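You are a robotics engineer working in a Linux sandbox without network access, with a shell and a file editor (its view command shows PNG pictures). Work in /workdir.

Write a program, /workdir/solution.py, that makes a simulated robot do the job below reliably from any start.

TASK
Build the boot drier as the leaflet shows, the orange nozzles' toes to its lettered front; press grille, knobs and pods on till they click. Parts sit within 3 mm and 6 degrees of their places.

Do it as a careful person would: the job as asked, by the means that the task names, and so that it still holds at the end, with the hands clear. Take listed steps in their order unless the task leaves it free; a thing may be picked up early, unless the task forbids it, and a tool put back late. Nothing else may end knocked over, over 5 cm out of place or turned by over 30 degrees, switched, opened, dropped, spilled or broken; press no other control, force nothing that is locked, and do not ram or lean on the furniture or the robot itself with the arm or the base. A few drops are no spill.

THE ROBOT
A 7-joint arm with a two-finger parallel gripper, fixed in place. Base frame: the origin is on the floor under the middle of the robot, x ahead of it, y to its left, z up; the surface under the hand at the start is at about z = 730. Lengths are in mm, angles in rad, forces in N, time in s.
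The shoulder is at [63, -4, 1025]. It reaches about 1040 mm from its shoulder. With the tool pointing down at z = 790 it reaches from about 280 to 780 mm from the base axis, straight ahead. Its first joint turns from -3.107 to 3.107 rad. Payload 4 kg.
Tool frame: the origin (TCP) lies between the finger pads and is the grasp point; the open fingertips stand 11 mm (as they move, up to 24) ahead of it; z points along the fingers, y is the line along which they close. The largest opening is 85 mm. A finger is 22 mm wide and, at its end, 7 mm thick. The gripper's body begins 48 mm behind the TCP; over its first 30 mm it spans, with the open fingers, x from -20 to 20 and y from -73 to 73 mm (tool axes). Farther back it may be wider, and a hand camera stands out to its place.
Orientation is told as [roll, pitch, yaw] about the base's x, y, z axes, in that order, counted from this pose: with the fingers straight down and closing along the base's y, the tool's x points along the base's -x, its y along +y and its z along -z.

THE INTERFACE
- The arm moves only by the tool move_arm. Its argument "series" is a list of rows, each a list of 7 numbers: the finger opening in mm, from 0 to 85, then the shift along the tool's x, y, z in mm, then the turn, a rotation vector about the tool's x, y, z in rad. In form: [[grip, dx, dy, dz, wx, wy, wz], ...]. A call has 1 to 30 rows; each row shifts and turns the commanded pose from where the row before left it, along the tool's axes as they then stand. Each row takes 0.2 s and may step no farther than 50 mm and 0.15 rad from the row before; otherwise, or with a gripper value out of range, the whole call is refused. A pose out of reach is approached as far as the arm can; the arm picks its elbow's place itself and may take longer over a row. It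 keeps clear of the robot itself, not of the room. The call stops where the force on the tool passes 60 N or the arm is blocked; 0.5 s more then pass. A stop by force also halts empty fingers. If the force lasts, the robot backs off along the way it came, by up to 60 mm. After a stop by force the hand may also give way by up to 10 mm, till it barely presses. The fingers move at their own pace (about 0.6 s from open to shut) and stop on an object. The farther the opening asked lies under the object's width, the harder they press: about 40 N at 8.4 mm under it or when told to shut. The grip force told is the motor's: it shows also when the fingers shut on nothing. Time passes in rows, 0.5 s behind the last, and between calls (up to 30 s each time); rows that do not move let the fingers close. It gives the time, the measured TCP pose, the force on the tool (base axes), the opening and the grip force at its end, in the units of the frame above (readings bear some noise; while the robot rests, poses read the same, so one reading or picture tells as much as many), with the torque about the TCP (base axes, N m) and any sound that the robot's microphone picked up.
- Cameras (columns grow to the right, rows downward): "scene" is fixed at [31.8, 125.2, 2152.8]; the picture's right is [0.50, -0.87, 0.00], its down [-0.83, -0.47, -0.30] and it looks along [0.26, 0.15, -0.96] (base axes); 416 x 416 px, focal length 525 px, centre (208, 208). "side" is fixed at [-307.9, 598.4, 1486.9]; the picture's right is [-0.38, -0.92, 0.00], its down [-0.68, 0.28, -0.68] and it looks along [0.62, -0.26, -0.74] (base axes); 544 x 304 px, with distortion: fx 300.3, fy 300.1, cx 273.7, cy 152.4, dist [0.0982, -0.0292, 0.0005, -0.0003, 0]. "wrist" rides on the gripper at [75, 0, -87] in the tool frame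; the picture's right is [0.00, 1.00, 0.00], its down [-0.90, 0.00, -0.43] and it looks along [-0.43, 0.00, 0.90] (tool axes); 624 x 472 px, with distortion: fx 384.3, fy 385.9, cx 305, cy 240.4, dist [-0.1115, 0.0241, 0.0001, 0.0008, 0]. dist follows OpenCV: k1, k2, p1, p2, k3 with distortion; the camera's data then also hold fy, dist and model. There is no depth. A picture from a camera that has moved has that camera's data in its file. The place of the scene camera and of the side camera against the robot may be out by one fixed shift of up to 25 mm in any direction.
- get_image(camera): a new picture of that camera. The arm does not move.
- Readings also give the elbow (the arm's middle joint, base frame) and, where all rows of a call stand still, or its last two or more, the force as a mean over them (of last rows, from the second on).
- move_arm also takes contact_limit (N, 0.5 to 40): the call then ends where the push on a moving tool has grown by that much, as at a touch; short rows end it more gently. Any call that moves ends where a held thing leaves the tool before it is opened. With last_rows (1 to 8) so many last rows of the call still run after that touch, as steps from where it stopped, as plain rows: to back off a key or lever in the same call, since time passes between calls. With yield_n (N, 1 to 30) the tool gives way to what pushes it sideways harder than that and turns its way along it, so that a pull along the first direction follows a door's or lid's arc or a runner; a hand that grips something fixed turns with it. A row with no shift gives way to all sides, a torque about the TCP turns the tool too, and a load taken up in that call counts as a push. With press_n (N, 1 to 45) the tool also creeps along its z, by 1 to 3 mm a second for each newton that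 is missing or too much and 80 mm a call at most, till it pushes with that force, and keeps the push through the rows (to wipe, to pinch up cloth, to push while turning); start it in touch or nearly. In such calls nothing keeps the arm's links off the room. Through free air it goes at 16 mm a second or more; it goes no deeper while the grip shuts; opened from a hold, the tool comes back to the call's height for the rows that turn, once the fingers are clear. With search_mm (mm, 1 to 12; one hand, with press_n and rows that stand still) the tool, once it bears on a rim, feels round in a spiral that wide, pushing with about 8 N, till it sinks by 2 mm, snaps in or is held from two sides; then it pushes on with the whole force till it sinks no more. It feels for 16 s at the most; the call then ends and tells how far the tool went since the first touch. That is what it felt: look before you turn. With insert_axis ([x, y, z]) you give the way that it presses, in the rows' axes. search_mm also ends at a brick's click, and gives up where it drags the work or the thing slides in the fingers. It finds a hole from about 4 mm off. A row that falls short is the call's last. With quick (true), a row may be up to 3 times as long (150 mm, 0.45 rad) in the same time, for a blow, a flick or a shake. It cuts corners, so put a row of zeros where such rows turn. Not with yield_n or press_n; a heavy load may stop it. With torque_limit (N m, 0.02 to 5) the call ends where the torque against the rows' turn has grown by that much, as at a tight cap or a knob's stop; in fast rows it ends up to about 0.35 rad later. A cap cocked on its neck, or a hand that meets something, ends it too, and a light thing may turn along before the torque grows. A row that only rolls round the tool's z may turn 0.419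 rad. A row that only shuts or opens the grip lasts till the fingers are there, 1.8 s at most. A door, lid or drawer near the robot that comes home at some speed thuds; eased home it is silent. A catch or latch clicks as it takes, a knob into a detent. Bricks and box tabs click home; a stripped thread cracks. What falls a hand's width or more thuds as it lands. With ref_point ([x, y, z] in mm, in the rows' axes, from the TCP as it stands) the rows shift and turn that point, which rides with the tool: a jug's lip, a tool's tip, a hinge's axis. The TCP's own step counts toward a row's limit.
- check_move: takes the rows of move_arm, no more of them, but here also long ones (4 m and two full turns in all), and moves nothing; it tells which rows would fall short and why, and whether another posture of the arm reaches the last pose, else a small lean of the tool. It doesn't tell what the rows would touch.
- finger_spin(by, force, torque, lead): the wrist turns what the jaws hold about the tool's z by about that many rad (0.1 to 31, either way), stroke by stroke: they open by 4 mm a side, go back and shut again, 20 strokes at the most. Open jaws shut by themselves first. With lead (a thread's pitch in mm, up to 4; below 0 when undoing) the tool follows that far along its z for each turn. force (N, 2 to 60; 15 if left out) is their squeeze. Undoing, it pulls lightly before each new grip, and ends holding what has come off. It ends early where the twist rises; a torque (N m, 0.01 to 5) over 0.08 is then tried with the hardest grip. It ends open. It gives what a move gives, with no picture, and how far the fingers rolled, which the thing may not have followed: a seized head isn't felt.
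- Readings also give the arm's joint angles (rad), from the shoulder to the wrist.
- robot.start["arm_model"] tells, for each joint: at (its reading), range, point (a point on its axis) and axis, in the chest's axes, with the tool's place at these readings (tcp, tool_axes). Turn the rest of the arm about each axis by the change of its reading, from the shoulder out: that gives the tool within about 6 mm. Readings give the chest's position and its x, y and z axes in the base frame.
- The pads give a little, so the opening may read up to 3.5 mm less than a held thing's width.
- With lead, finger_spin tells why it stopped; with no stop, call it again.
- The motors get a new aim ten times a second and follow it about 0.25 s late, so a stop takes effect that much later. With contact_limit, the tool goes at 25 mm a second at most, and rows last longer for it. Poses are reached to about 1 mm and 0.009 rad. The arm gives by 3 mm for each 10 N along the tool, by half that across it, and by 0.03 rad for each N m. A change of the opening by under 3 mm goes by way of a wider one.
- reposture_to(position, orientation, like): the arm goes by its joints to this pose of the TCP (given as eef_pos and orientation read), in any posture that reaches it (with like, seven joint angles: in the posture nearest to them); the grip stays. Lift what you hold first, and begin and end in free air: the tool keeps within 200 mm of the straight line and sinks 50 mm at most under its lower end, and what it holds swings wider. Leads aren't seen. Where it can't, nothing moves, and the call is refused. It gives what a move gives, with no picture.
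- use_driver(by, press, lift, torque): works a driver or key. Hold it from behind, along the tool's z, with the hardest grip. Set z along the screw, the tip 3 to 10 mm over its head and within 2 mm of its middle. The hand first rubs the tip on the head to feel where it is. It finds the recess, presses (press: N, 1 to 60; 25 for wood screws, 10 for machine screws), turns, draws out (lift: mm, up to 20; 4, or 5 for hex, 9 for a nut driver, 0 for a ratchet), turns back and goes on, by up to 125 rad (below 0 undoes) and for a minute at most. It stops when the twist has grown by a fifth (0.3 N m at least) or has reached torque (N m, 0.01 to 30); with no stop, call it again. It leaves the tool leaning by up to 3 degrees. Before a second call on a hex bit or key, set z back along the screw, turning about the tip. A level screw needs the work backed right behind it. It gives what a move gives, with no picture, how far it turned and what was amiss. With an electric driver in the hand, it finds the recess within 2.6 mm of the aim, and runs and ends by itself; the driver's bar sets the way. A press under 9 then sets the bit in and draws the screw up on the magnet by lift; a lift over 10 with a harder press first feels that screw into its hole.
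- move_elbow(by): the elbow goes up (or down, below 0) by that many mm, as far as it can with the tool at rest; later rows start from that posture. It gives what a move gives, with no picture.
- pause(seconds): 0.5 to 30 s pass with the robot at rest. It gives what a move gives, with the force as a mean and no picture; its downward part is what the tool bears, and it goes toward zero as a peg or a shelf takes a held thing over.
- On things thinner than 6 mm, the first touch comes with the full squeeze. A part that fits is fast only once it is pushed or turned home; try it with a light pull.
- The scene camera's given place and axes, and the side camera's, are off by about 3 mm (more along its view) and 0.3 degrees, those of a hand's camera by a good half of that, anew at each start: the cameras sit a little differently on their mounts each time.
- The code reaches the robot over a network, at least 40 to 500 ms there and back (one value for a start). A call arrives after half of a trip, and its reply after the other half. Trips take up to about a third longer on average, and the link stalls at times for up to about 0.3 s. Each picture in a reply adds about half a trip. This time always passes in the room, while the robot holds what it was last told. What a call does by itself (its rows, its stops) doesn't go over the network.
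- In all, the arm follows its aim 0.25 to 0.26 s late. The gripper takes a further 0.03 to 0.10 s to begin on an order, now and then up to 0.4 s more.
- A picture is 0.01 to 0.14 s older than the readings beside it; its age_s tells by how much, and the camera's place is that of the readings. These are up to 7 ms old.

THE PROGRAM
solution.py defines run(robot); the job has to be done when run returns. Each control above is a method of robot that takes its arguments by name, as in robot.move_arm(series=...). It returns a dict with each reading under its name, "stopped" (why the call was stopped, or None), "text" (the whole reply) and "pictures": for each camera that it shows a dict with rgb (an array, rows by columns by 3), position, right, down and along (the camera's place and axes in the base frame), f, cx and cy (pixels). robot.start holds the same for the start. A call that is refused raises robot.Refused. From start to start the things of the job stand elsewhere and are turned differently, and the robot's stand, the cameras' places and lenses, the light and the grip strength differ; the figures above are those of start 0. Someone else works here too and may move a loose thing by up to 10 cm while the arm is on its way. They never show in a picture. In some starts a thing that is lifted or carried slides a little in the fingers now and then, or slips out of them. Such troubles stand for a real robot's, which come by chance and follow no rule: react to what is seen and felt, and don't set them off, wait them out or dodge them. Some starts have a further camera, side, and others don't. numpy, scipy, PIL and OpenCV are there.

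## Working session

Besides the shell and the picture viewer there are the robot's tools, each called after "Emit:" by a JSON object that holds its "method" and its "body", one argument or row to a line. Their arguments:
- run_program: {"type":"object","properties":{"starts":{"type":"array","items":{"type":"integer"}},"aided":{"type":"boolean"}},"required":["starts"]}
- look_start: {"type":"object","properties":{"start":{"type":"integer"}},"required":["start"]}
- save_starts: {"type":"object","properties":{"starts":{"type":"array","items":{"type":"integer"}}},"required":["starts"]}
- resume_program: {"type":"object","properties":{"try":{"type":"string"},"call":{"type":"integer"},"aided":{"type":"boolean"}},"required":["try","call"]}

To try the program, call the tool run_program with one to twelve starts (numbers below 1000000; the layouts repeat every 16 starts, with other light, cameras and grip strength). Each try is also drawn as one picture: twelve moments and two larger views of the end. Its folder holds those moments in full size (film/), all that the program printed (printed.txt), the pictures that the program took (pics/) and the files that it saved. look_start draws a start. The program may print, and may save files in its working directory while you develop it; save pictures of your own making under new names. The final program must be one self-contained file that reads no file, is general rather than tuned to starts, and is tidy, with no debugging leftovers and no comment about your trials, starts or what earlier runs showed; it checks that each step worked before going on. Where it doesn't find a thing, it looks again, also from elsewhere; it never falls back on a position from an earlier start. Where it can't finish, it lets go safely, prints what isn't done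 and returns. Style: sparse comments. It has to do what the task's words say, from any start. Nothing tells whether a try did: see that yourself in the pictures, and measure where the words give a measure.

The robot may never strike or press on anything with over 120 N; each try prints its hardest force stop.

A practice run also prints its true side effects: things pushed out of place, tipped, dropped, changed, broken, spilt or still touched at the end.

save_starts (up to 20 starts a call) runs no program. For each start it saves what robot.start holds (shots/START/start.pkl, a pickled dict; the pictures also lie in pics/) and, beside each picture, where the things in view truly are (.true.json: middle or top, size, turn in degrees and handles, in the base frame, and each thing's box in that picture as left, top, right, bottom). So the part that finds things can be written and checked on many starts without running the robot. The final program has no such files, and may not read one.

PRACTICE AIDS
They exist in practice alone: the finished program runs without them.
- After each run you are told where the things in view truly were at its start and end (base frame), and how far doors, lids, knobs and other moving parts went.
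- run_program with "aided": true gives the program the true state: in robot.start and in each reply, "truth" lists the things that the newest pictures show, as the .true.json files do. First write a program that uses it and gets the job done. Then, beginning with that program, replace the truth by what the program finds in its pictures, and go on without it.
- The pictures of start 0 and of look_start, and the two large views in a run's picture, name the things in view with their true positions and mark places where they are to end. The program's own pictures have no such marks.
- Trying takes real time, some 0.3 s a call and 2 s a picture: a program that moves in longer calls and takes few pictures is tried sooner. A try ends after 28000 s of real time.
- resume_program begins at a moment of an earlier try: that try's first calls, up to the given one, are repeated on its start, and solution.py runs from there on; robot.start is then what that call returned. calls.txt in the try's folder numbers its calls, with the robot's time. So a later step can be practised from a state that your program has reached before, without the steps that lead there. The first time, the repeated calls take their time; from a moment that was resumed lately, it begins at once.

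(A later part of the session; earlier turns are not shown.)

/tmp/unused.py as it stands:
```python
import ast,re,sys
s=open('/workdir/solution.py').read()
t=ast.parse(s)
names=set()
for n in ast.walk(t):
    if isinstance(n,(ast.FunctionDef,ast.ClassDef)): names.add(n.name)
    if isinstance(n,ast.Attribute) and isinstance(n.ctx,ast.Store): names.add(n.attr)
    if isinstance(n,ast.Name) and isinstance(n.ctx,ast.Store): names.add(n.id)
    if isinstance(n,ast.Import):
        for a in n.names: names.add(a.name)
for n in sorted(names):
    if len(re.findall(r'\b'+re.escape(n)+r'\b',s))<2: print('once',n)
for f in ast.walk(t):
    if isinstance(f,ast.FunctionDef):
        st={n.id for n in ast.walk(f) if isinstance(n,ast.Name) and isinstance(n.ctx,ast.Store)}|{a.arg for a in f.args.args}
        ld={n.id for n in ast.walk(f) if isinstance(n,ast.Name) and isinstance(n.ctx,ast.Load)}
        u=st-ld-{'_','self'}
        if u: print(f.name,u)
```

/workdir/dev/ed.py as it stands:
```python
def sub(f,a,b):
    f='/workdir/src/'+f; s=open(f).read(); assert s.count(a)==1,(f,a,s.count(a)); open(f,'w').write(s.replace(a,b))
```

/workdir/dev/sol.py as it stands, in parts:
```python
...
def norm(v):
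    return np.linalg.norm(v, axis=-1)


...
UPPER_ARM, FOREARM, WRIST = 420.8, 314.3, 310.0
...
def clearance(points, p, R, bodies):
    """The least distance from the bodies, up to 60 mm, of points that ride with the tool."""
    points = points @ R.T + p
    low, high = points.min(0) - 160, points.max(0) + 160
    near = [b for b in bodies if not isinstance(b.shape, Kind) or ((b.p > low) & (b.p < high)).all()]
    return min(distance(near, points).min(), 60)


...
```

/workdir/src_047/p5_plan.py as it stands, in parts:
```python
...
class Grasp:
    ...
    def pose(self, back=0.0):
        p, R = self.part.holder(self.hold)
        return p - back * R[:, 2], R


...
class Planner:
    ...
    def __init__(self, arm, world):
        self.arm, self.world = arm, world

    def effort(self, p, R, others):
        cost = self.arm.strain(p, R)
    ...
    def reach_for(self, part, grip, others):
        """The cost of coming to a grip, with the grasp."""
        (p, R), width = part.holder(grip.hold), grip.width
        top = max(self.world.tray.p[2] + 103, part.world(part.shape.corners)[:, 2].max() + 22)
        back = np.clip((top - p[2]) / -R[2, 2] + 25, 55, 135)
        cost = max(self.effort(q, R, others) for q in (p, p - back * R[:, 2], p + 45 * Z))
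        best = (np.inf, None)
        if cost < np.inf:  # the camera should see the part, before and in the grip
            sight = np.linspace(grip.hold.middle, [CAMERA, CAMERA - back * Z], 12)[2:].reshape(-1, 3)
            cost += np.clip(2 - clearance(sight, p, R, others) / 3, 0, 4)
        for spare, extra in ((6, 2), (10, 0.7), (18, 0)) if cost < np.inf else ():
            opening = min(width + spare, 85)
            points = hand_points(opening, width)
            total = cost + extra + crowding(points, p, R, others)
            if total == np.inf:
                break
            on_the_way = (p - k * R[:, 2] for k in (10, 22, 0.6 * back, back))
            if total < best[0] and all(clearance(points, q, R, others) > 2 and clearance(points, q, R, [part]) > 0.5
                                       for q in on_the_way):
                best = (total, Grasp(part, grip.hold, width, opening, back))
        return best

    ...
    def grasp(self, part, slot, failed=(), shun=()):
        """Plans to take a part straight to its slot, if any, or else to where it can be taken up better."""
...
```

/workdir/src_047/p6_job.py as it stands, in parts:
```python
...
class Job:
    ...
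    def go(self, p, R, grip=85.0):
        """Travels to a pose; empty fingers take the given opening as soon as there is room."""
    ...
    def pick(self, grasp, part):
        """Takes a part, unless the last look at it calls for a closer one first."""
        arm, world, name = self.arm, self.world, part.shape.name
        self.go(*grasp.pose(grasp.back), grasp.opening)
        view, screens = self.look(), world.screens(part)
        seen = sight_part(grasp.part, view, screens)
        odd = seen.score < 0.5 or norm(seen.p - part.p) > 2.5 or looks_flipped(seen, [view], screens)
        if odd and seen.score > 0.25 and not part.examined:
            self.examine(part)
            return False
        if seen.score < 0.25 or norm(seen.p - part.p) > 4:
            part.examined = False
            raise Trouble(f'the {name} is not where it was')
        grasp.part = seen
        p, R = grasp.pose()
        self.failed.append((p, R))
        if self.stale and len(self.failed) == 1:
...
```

```bash
cd /workdir; cp -r src src_048; cd dev; cat ed.py; python - <<'EOF'
from ed import sub
sub('p5_plan.py', """        self.arm, self.world = arm, world

    def effort""", """        self.arm, self.world, self.barred = arm, world, []

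    def bar(self, p, R):
        \"\"\"Notes a pose that the arm did not get to, so that later grasps keep the wrist away from there.\"\"\"
        self.barred.append(p - WRIST * R[:, 2])

    def effort""")
sub('p5_plan.py', """            cost += np.clip(2 - clearance(sight, p, R, others) / 3, 0, 4)
""", """            cost += np.clip(2 - clearance(sight, p, R, others) / 3, 0, 4)
            cost += 6 * sum(norm(p - WRIST * R[:, 2] - wrist) < 120 for wrist in self.barred)
""")
sub('p6_job.py', """        self.go(*grasp.pose(grasp.back), grasp.opening)
        view, screens""", """        try:
            self.go(*grasp.pose(grasp.back), grasp.opening)
        except Trouble:
            self.planner.bar(*grasp.pose())
            raise
        view, screens""")
EOF
cd ..; cat dev/build.py; cat src/p3_find.py
```

```text
def sub(f,a,b):
    f='/workdir/src/'+f; s=open(f).read(); assert s.count(a)==1,(f,a,s.count(a)); open(f,'w').write(s.replace(a,b))
import glob,sys
src='\n\n\n'.join(open(f).read().strip('\n') for f in sorted(glob.glob('/workdir/src/p[0-9]*.py')))+'\n'
if 'final' not in sys.argv: src+=open('/workdir/dev/dbg.py').read()
for a in sys.argv[1:]:
    if a.endswith('.py'): src+=open(a).read()
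open('/workdir/solution.py','w').write(src)
compile(src,'s','exec'); print(len(src.splitlines()),'lines')

# ---------------------------------------------------------------- finding things

SURE, LIKELY = 0.66, 0.42


def upright(yaw):
    return turn(Z * yaw)


def find_tray(views):
    cells = cells_about(np.array([300.0, 0]), 900, 3)
    felt, count = plan_view(views, 'felt', cells, TABLE_Z + TRAY_HEIGHT)
    mask = ndimage.binary_opening((felt > 0.5) & (count > 1))
    if mask.sum() < 3000:
        return None
    labels = ndimage.label(ndimage.binary_dilation(mask, iterations=8))[0]
    spots = cells[mask & (labels == np.bincount(labels[mask]).argmax())]
    centre, size, degrees = cv2.minAreaRect(spots.astype(np.float32))
    R = upright(np.radians(degrees + 90 * (size[1] > size[0])))
    R = R if R[:2, 1] @ centre > 0 else R @ upright(np.pi)
    a, b = max(size) / 2, min(size) / 2 + 2
    solids = [box(-a, a, -b, b, -30, 0), box(a - 1, a + 15, -b, b, -30, 15), box(-a - 15, -a + 1, -b, b, -30, 15)]
    return Body(Shape([], solids), [*centre, TABLE_Z + TRAY_HEIGHT], R)


def vote(images, spots, cells, z, shape, yaws):
    """The body whose spots gather most, each from its own plan view, with that mean as its score."""
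    best, step = None, cells[1, 0, 0] - cells[0, 0, 0]
    for yaw in yaws:
        offsets = np.round(np.array(spots) @ upright(yaw)[:2, :2].T / step).astype(int)
        votes = sum(np.roll(image, -offset, (0, 1)) for image, offset in zip(images, offsets)) / len(spots)
        if best is None or votes.max() > best.score:
            best = Body(shape, [*cells.reshape(-1, 2)[votes.argmax()], z], upright(yaw))
            best.score = votes.max()
    return best


def spot_base(views, tray, filled=()):
    """Looks for the pattern of the base's black studs and of the parts in the filled slots."""
    cells, top = cells_about(tray.p, 420, 3), tray.p[2] + BASE_HEIGHT
    marks = {at: ('stud', 9) for at in FRONT + REAR + SOCKETS}
    marks.update({slot.at: (slot.kind.colour, slot.seat + slot.kind.height / 2) for slot in filled
                  if slot.kind is not CUP})
    blobs = {}
    for colour, z in set(marks.values()):
        plan = plan_view(views, colour, cells, top + z)[0]
        blobs[colour, z] = np.minimum(cv2.GaussianBlur(plan, (0, 0), 2.7) - cv2.GaussianBlur(plan, (0, 0), 8), 0.25)
    base = vote([blobs[mark] for mark in marks.values()], list(marks), cells, top, BASE, np.arange(0, TAU, 0.035))
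    return base if base.score > 0.1 else None


def find_base(views, tray):
    base = spot_base(views, tray)
    if base is None:
        return None
    shifts, tried = grid(*[np.arange(-6, 6.1, 1.5)] * 2, np.arange(-6, 6.1, 3)), []
    for yaw in (-0.02, 0, 0.02):
        turned = Body(BASE, base.p, upright(yaw) @ base.R)
        score = match(turned, views, (), shifts, 1.5)[0]
        turned.p, turned.score = turned.p + shifts[score.argmax()], score.max()
        tried.append(turned)
    return refine(max(tried, key=lambda body: body.score), views, [5, 5, 5, 1e-5, 1e-5, 0.1], (), (4, 3, 3, 2))


def settle_base(base, views, world, hiding, reaches):
    """Fits the base in the plane by its studs and the parts that it bears, and scores it."""
    riders = [part.seen_from(world.base.p, world.base.R) for part in world.placed.values()]
    base, drift = Body(BASE, base.p, base.R), np.zeros(3)
    for reach in (*reaches, None):
        bodies = [base] + [rider.carried(base.p, base.R) for rider in riders]
        points, offset, slope, weight = joined(
            edge_terms(view, body, [*hiding, *(other for other in bodies if other is not body)], reach or 3)
            for view in views for body in bodies)
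        if reach:
            J = np.c_[slope[:, :2], cross(points - base.p, slope)[:, 2]]
            step = solve(J, offset, weight, reach, [4, 4, 0.03], drift)
            base.p, base.R, drift = base.p + [*step[:2], 0], upright(step[2]) @ base.R, drift + step
    base.score = share_met(offset, slope, weight)
    return base


def find_leaflet(views, tray):
    """Looks for the white lower edge of the leaflet, which leans away behind the tray."""
    cells, table = cells_about(tray.world([0, 280, 0]), 330, 3), tray.p[2] - TRAY_HEIGHT
    white = cv2.GaussianBlur(plan_view(views, 'white', cells, table + 2)[0], (0, 0), 0.7)
    along = np.linspace(-203, 203, 12)
    spots = [(x, 4) for x in along] + [(x, -4) for x in along] + [(x, 4) for x in (-222, -215, 215, 222)]
    shape = Shape([], [box(-214, 214, 0, 300, -90, 2)])
    leaflet = vote([white] * 12 + [-white] * 16, spots, cells, table, shape,
                   rotvec(tray.R)[2] + np.arange(-0.6, 0.6, 0.015))
    leaflet.R = leaflet.R @ turn(X * np.radians(61))
    return leaflet if leaflet.score > 0.15 else None


def find_table(views, tray):
    """The table, closed in by a wall wherever its wood ends beside or behind the tray."""
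    steps, (a, b, _) = np.arange(20, 700, 4.0), tray.shape.solids[0][1]

    def end(start, way, across):
        cells = tray.world(np.add(start, np.multiply.outer(steps, way))[:, None] + np.multiply.outer(*across))
        wood, count = plan_view(views, 'wood', cells[..., :2], tray.p[2] - TRAY_HEIGHT)
        seen = (count > 0).mean(1)
        ended = (seen > 0.2) & ((wood > 0.5).mean(1) < 0.15 * seen)
        return steps[ended.argmax()] if ended.any() else steps[-1]

    left, right = (a + end(side * a * X, side * X, (np.linspace(-b, b, 30), Y)) for side in (-1, 1))
    rear = b + end(b * Y, Y, (np.outer([-1, 1], np.linspace(0.75 * a, a + 80, 15)).ravel(), X))
    solids = [box(-left, right, -b - 60, rear, -90, 0)]
    for gap, low in ((0, -90), (62, 235)):  # higher up, fittings may stand out from a wall
        solids += [box(-left, right, rear - gap, 3000, low, 2000), box(-3000, gap - left, -900, 900, low, 2000),
                   box(right - gap, 3000, -900, 900, low, 2000)]
    return Body(Shape([], solids), tray.p - Z * TRAY_HEIGHT, tray.R)


class World:
    def __init__(self, views, tray, base):
        self.tray, self.base = Body(tray.shape, [*tray.p[:2], base.p[2] - BASE_HEIGHT], tray.R), base
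        self.table, self.leaflet = find_table(views, self.tray), find_leaflet(views, self.tray)
        self.loose, self.placed, self.ghosts = [], {}, []

    def move_base(self, base):
        for slot, part in self.placed.items():
            self.placed[slot] = part.seen_from(self.base.p, self.base.R).carried(base.p, base.R)
        self.base = base

    def furniture(self):
        return [body for body in (self.table, self.tray, self.base, self.leaflet) if body]

    def parts(self):
        return self.loose + list(self.placed.values())

    def bodies(self, without=None):
        return [body for body in self.furniture() + self.parts() if body is not without]

    def screens(self, body):
        """The bodies that may hide this one."""
        near = [b for b in self.parts() if b is not body and norm(b.p - body.p) < 190]
        return near + [b for b in (self.base, self.tray, self.leaflet) if b and b.distance(body.p) < 120]

    def floor(self, xy):
        """Height of the surface that a thing at these places rests on."""
        points = np.concatenate([xy[..., :2], np.zeros(xy.shape[:-1] + (1,))], -1)
        z = np.full(xy.shape[:-1], self.table.p[2])
        for body in (self.tray, self.base):
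            points[..., 2] = body.p[2]
            inside = (np.abs(body.local(points)[..., :2]) < body.shape.solids[0][1][:2]).all(-1)
            z = np.where(inside, body.p[2], z)
        return z

    def on_table(self, xy):
        points = np.concatenate([xy, np.full(xy.shape[:-1] + (1,), self.table.p[2])], -1)
        middle, half, _ = self.table.shape.solids[0]
        inside = (np.abs(self.table.local(points) - middle)[..., :2] < half[:2]).all(-1)
        if self.leaflet:
            x, _, z = np.moveaxis(self.leaflet.local(points + 20 * Z), -1, 0)
            inside &= (np.abs(x) > 214) | (z > 2)
        return inside

    def stands(self, part):
        return part.lean < 0.01 and abs(part.p[2] - self.floor(part.p)) < 3

    def on_base(self, part):
        return self.floor(part.middle) == self.base.p[2] < part.middle[2]

    def doubts(self, part):
        """Whether a part was seen poorly, has fallen, or stands so near an edge that it may lean."""
        around = self.floor(part.world(ring(part.shape.radius + 9, 0)))
        return part.score < SURE or not self.stands(part) or np.ptp(around) > 0

    def belied_by(self, view, hiding):
        """Whether a view shows an empty place where a loose part was clearly seen."""
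        near = [part for part in self.loose if part.score > SURE and norm(part.p - view.given) < 380]
        matches = (match(part, [view], self.screens(part) + hiding, margin=3) for part in near)
        return any(seen > 0.7 and score[0] < 0.2 for score, seen in matches)


def resting_turns(kind, fallen):
    yaws = [upright(yaw) for yaw in np.arange(20) * TAU / 20]
    if not fallen:
        return [np.eye(3)] if kind.round else yaws
    if not kind.round:
        return [R @ turn(X * roll) for R in yaws for roll in (-1.57, 1.57, -2.85, 2.85)]
    leaning = [R @ turn(X * 0.5) for R in yaws[::2]] if kind.height < 40 else []
    return leaning + [R @ turn(X * kind.lying) for R in yaws] + [turn(X * np.pi)] * (kind.rings is None)


def flipped(part):
    return Body(part.shape, part.world(Z * part.shape.height), part.R @ turn(X * np.pi))


def ring_evidence(part, views, screens):
    """Above zero where the views show the part's ring pattern at the end that should bear it."""
    z, dark, light = part.shape.rings
    face, total = part.world(Z * z), 0.0
    for view in views:
        ray = view.pose()[0] - face
        facing = ray @ part.R[:, 2] / norm(ray) * (1 if z else -1)
        uv = [view.project(part.world(np.vstack([ring(r, z) for r in radii]))) for radii in (dark, light)]
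        free = distance(screens, face + np.outer(np.geomspace(4, 170, 22), ray / norm(ray))).min() > 0
        if facing > 0.45 and norm(ray) < 290 and free and view.shows(uv[1]).all():
            low, high = (view.sample(view.tones(), spots)[:, 2].mean() for spots in uv)
            total += (np.clip((high - low) / 0.08, 0, 1) - 0.5) * facing ** 2 * (200 / norm(ray)) ** 2
    return total


def looks_flipped(part, views, screens):
    if part.shape.rings:
        return ring_evidence(flipped(part), views, screens) > ring_evidence(part, views, screens)
    return part.shape is CUP and tightness(flipped(part), views, screens) > tightness(part, views, screens) + 0.05


def nearest_views(views, point):
    return sorted([v for v in views if v.shows(v.project(point))], key=lambda v: norm((v.given - point)[:2]))[:5]


def fit_part(part, views, world):
    """Refines a part's pose, prefers it standing on its floor where that fits as well, and scores it."""
    screens = world.screens(part)
    views = [view for view in nearest_views(views, part.middle) if outline(view, part, screens)[3] > 0.3]
    if not views:
        return Body(part.shape, part.p, part.R)
    shifts, spin = grid(*[np.arange(-6, 6.1, 1.5)] * 2, [0]), 1e-4 if part.shape.round else 0.2
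    best = Body(part.shape, part.p + shifts[(match(part, views, screens, shifts)[0] - 0.004 * norm(shifts)).argmax()],
                part.R)
    best = refine(best, views, [8, 8, 5, 0.15, 0.15, spin], screens, (5, 4, 3, 2, 2), best.R, best.middle)
    if looks_flipped(best, views, screens):
        best = flipped(best)
    tight = tightness(best, views, screens)
    if best.lean < 0.5:
        heading = np.arctan2(best.R[1, 0], best.R[0, 0])
        level = Body(part.shape, [*best.middle[:2], world.floor(best.middle)], upright(heading))
        level = refine(level, views, [8, 8, 0.2, 1e-4, 1e-4, spin], screens, (4, 3, 2))
        level_tight = tightness(level, views, screens)
        if level_tight > tight - 0.09 or (best.lean < 0.1 and abs(best.p[2] - level.p[2]) < 2):
            best, tight = level, max(tight, level_tight)
    if best.shape is FILTER and best.lean > np.pi / 2:
        best = flipped(best)
    score, seen = match(best, views, screens)
    sunk = max(0, -distance(world.furniture(), best.world(best.shape.corners)).min() - 5)
    best.score = score[0] * min(1, 0.45 + 0.75 * tight) * min(1, 0.55 + 0.25 * seen) - 0.03 * sunk
    return best


def guess_poses(kind, spot, views, world, fallen, span):
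    """Rough poses of a kind of part within span of a place, standing or fallen, each with a score."""
    span = np.clip(12 + kind.height / 3 * (fallen or not kind.round), span, 36)
    offsets = cells_about(np.zeros(2), span, span / 6).reshape(-1, 2)
    floors = world.floor(spot + offsets)
    shifts, centre = np.c_[offsets, floors - np.median(floors)], np.r_[spot, np.median(floors)]
    views, screens, guesses = nearest_views(views, centre + 15 * Z), world.screens(Body(kind, centre)), []
    for R in resting_turns(kind, fallen):
        corners = kind.corners @ R.T
        part = Body(kind, centre - [*(corners.min(0) + corners.max(0))[:2] / 2, corners[:, 2].min()], R)
        score = match(part, views, screens, shifts, margin=2.5)[0]
        part.p, part.score = part.p + shifts[score.argmax()], score.max()
        guesses.append(part)
    return guesses


def fit_best(guesses, count, views, world):
    guesses = sorted(guesses, key=lambda part: -part.score)[:count]
    return [fit_part(part, views, world) for part in guesses if part.score > max(0.2, 0.75 * guesses[0].score)]


def colour_spots(kind, views, world, centre, half):
    """Where the views agree on a kind's colour: its blobs, the best first, and these with a grid over the rest."""
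    cells = cells_about(centre, half, 4)
    colour, count = plan_view(views, kind.colour, cells, world.floor(cells) + min(kind.height / 2, 18))
    colour = colour * world.on_table(cells) * (count >= min(2, len(views)))
    blob = cv2.GaussianBlur(colour, (0, 0), kind.radius / 6) - cv2.GaussianBlur(colour, (0, 0), kind.radius / 2)
    peaks = (blob == ndimage.maximum_filter(blob, 9)) & (blob > 0.09)
    wide = ndimage.maximum_filter(cv2.GaussianBlur(colour, (0, 0), 3), 7)[::11, ::11] > 0.6
    blobs = cells[peaks][np.argsort(-blob[peaks])]
    return blobs, np.vstack([blobs[:30], cells[::11, ::11][wide]])


def overlap(a, b):
    return min(u.distance(v.world([solid[0] for solid in v.shape.solids])).min() for u, v in ((a, b), (b, a))) < 1


def find_parts(wanted, seeds, views, world, centre, half, close=False):
    """Adds to the world's loose parts what the views show of the wanted {kind: number}; seeds are tried first."""
    def belief(part):
        refuted = not close and any(ghost.shape is part.shape and overlap(ghost, part) for ghost in world.ghosts)
        return part.score + (0.02 if close else 0.08) * world.stands(part) - 0.25 * refuted

    def likeliest(least):
        found = []
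        for part in sorted(tried, key=belief, reverse=True):
            room = sum(other.shape is part.shape for other in found) < wanted[part.shape]
            if room and belief(part) > least and not any(overlap(part, other) for other in world.parts() + found):
                found.append(part)
        return found

    tried = [fit_part(seed, views, world) for seed in seeds if seed.shape in wanted]
    spots = {kind: colour_spots(kind, views, world, centre, half) for kind in wanted}
    for everywhere, fallen in itertools.product((False, True), repeat=2):
        sure = likeliest(SURE - 0.06 if everywhere else np.inf if close else SURE + 0.08)
        for kind in [kind for kind in wanted if sum(part.shape is kind for part in sure) < wanted[kind]]:
            free = [spot for spot in spots[kind][everywhere]
                    if distance(world.parts() + sure, np.r_[spot, world.floor(spot) + 10]) > 4]
            if everywhere:  # a part makes no blob on a floor of its own colour
                guesses = [part for spot in free[:120] for part in guess_poses(kind, spot, views, world, fallen, 22)]
                tried += fit_best(guesses, 8, views, world)
            else:
                for spot in free[:wanted[kind] + (3 if close else 9)]:
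                    tried += fit_best(guess_poses(kind, spot, views, world, fallen, 12), 3, views, world)
    found = likeliest(LIKELY)
    world.loose += found
    return found


def rate(part, views, screens):
    part.score = match(part, views, screens)[0][0] * min(1, 0.45 + 0.75 * tightness(part, views, screens))
    return part


def find_on_post(slot, views, world):
    """The part of a slot, wherever it sits between the mouth and the seat."""
    seat, tried = slot.body(world), []
    screens = [body for body in world.screens(seat) if body is not world.placed.get(slot)]
    lifts = np.outer(np.arange(0, slot.mouth - slot.seat + 3, 2), Z)
    for yaw in [0] if slot.kind.round else np.arange(-0.6, 0.61, 0.15):
        part = Body(slot.kind, seat.p, upright(yaw) @ seat.R)
        score = match(part, views, screens, lifts)[0]
        part.p, part.score = part.p + lifts[score.argmax()], score.max()
        tried.append(part)
    part = max(tried, key=lambda body: body.score)
    spread = [3, 3, 3, 0.06, 0.06, 1e-4 if slot.kind.round else 0.1]
    return rate(refine(part, views, spread, screens, (5, 4, 3, 2, 2), pivot=part.middle), views, screens)


def misfit(part, seat):
    """How far a part is off its seat, as a share of the 3 mm and 6 degrees allowed."""
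    turned = part.lean if part.shape.round else norm(rotvec(part.R @ seat.R.T))
    return max(norm(part.middle - seat.middle) / 3, turned / np.radians(6))


def sight_part(part, view, screens):
    """Corrects a resting part's place from one close view."""
    shifts = grid(*[np.arange(-9, 9.1, 1.5)] * 2, [0])
    score = match(part, [view], screens, shifts)[0] - 0.004 * norm(shifts)
    spread = [3, 3, 0.02, 1e-4, 1e-4, 1e-4 if part.shape.round and part.lean < 0.1 else 0.1]
    fits = [refine(seed, [view], spread, screens, (4, 3, 2, 2), pivot=seed.middle)
            for seed in (part, Body(part.shape, part.p + shifts[score.argmax()], part.R))]
    return rate(max(fits, key=lambda fit: tightness(fit, [view], screens)), [view], screens)


def sight_placed(part, seat, view, screens):
    """Measures a part that was left on its seat."""
    seen = Body(part.shape, [*part.p[:2], seat.p[2]], upright(rotvec(part.R)[2]))
    seen = refine(seen, [view], [1, 1, 0.02, 1e-4, 1e-4, 1e-4 if part.shape.round else 0.1], screens, (5, 3, 2, 2))
    seen.score = tightness(seen, [view], screens)
    return seen


def measure_hold(grasp, view, world):
    """The pose in the tool's frame of a resting part on which the fingers have just closed."""
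    p, R = view.hand
    hold = grasp.part.seen_from(p, R)
    hold.p[1] = grasp.hold.p[1]
    level = cross(R[:, 1], Z) / norm(cross(R[:, 1], Z))
    axes = np.array([level, R[:, 1], cross(level, R[:, 1])]).T
    spin = 1e-4 if hold.shape.round else 0.03
    spread = [2, 0.5, 0.03, 1e-4, 1e-4, spin] if world.stands(grasp.part) else [2, 0.5, 0.3, 0.003, 0.02, 0.01]
    part = refine(hold.carried(p, R), [view], spread, world.screens(grasp.part), (6, 4, 3, 2), axes, p)
    hold = part.seen_from(p, R)
    hold.score = tightness(part, [view])
    return hold


def track_hold(hold, before, view, world):
    """Follows a gripped part from one picture to the next; it can only have slid or swung between the pads."""
    (p, R), start = view.hand, hold.carried(*before.hand)
    if outline(before, start, world.screens(start))[3] < 0.7 * outline(before, start)[3]:
        return hold  # it was hidden, so there is nothing to compare
    marked = imprinted(start, before).seen_from(*before.hand).carried(p, R)
    points, normals, _ = marked.shape.imprint
    pivot, slides = p + R[:, 2] * 12, grid(np.arange(-6, 6.1, 0.5), [0], np.arange(-24, 24.1, 2))
    tried = []
    for swing in np.arange(-0.24, 0.25, 0.03):
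        swung = marked.seen_from(pivot, R).carried(pivot, R @ turn(Y * swing))
        uv = view.project(swung.world(points) + (slides @ R.T)[:, None])
        step = norm(view.sample(view.smooth, uv + normals) - view.sample(view.smooth, uv - normals))
        score = (step / (step + 15)).mean(1) - 0.002 * norm(slides) - 0.1 * abs(swing)
        swung.p, swung.score = swung.p + R @ slides[score.argmax()], score.max()
        tried.append(swung)
    roll = 0.006 if hold.shape.round else 0.06
    fits = [marked] + [refine(body, [view], [3, 0.3, 3, roll, 0.05, roll], (), (3, 2, 1.5, 1.5), R, pivot)
                       for body in [marked] + sorted(tried, key=lambda body: -body.score)[:3]]
    scores = [tightness(body, [view]) for body in fits]
    best = np.argmax(np.add(scores, [0.07, 0.02, 0, 0, 0]))
    moved = Body(hold.shape, fits[best].p, fits[best].R).seen_from(p, R)
    moved.score = scores[best]
    return moved
```

```bash
cd /workdir; python dev/build.py final; awk 'length>120' solution.py; python /tmp/unused.py; cp solution.py dev/final_049.py; rm -rf src_049; cp -r src src_049; grep -n "truth\|open(" solution.py
```

```text
1998 lines
once numpy
```

Emit:
{"method": "run_program", "body": {
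  "starts": [115],
  "aided": true
}}

```text
start 115: the program ran to its end; ended at 1145 s after 708 calls; force stops 0; side effects: none; picture: runs/049_start115/film.png
truly, at the start (base frame, mm): black riser pipe middle [590.0, 242.0, 789.0], turned -22.0 degrees; drip cup middle [350.0, 235.0, 750.0], turned -90.0 degrees; black riser pipe middle [611.0, 379.0, 789.0], turned -90.0 degrees; drip cup middle [350.0, 375.0, 750.0], turned -90.0 degrees; grey extension pipe middle [405.0, 75.0, 779.0], turned 110.0 degrees; boot nozzle middle [477.0, 382.0, 775.0], turned -90.0 degrees; cone nozzle middle [524.0, 305.0, 783.0], turned -90.0 degrees; black riser pipe middle [655.0, -266.0, 789.0], turned -122.0 degrees; drip cup middle [323.0, -17.0, 750.0], turned 93.0 degrees; black riser pipe middle [308.0, -313.0, 789.0], turned -103.0 degrees; drip cup middle [350.0, -385.0, 750.0], turned -90.0 degrees; grey extension pipe middle [722.0, -371.0, 749.0], turned 93.0 degrees; boot nozzle middle [493.0, -460.0, 763.0], turned 145.0 degrees; cone nozzle middle [533.0, -310.0, 783.0], turned -33.0 degrees; air filter middle [337.0, 61.0, 751.0], turned -4.0 degrees; scent pod middle [289.0, 92.0, 746.0], turned -131.0 degrees
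truly, at the end (base frame, mm): black riser pipe middle [598.0, 65.0, 844.0], turned 153.0 degrees; drip cup middle [598.0, -74.0, 831.0], turned -127.0 degrees; black riser pipe middle [505.0, 130.0, 844.0], turned 52.0 degrees; drip cup middle [505.0, 130.0, 831.0], turned 91.0 degrees; grey extension pipe middle [598.0, 64.0, 909.0], turned -92.0 degrees; boot nozzle middle [585.0, 64.0, 960.0], turned -89.0 degrees; cone nozzle middle [506.0, -139.0, 913.0], turned 22.0 degrees; black riser pipe middle [598.0, -74.0, 844.0], turned -99.0 degrees; drip cup middle [598.0, 65.0, 831.0], turned -20.0 degrees; black riser pipe middle [505.0, -139.0, 844.0], turned 130.0 degrees; drip cup middle [506.0, -139.0, 831.0], turned 82.0 degrees; grey extension pipe middle [598.0, -74.0, 909.0], turned -23.0 degrees; boot nozzle middle [587.0, -74.0, 960.0], turned -90.0 degrees; cone nozzle middle [505.0, 130.0, 913.0], turned -175.0 degrees; air filter middle [550.0, -5.0, 806.0], turned -101.0 degrees; scent pod middle [605.0, 140.0, 813.0], turned 87.0 degrees
filter: the fingers missed the filter
The boot drier is built.
```

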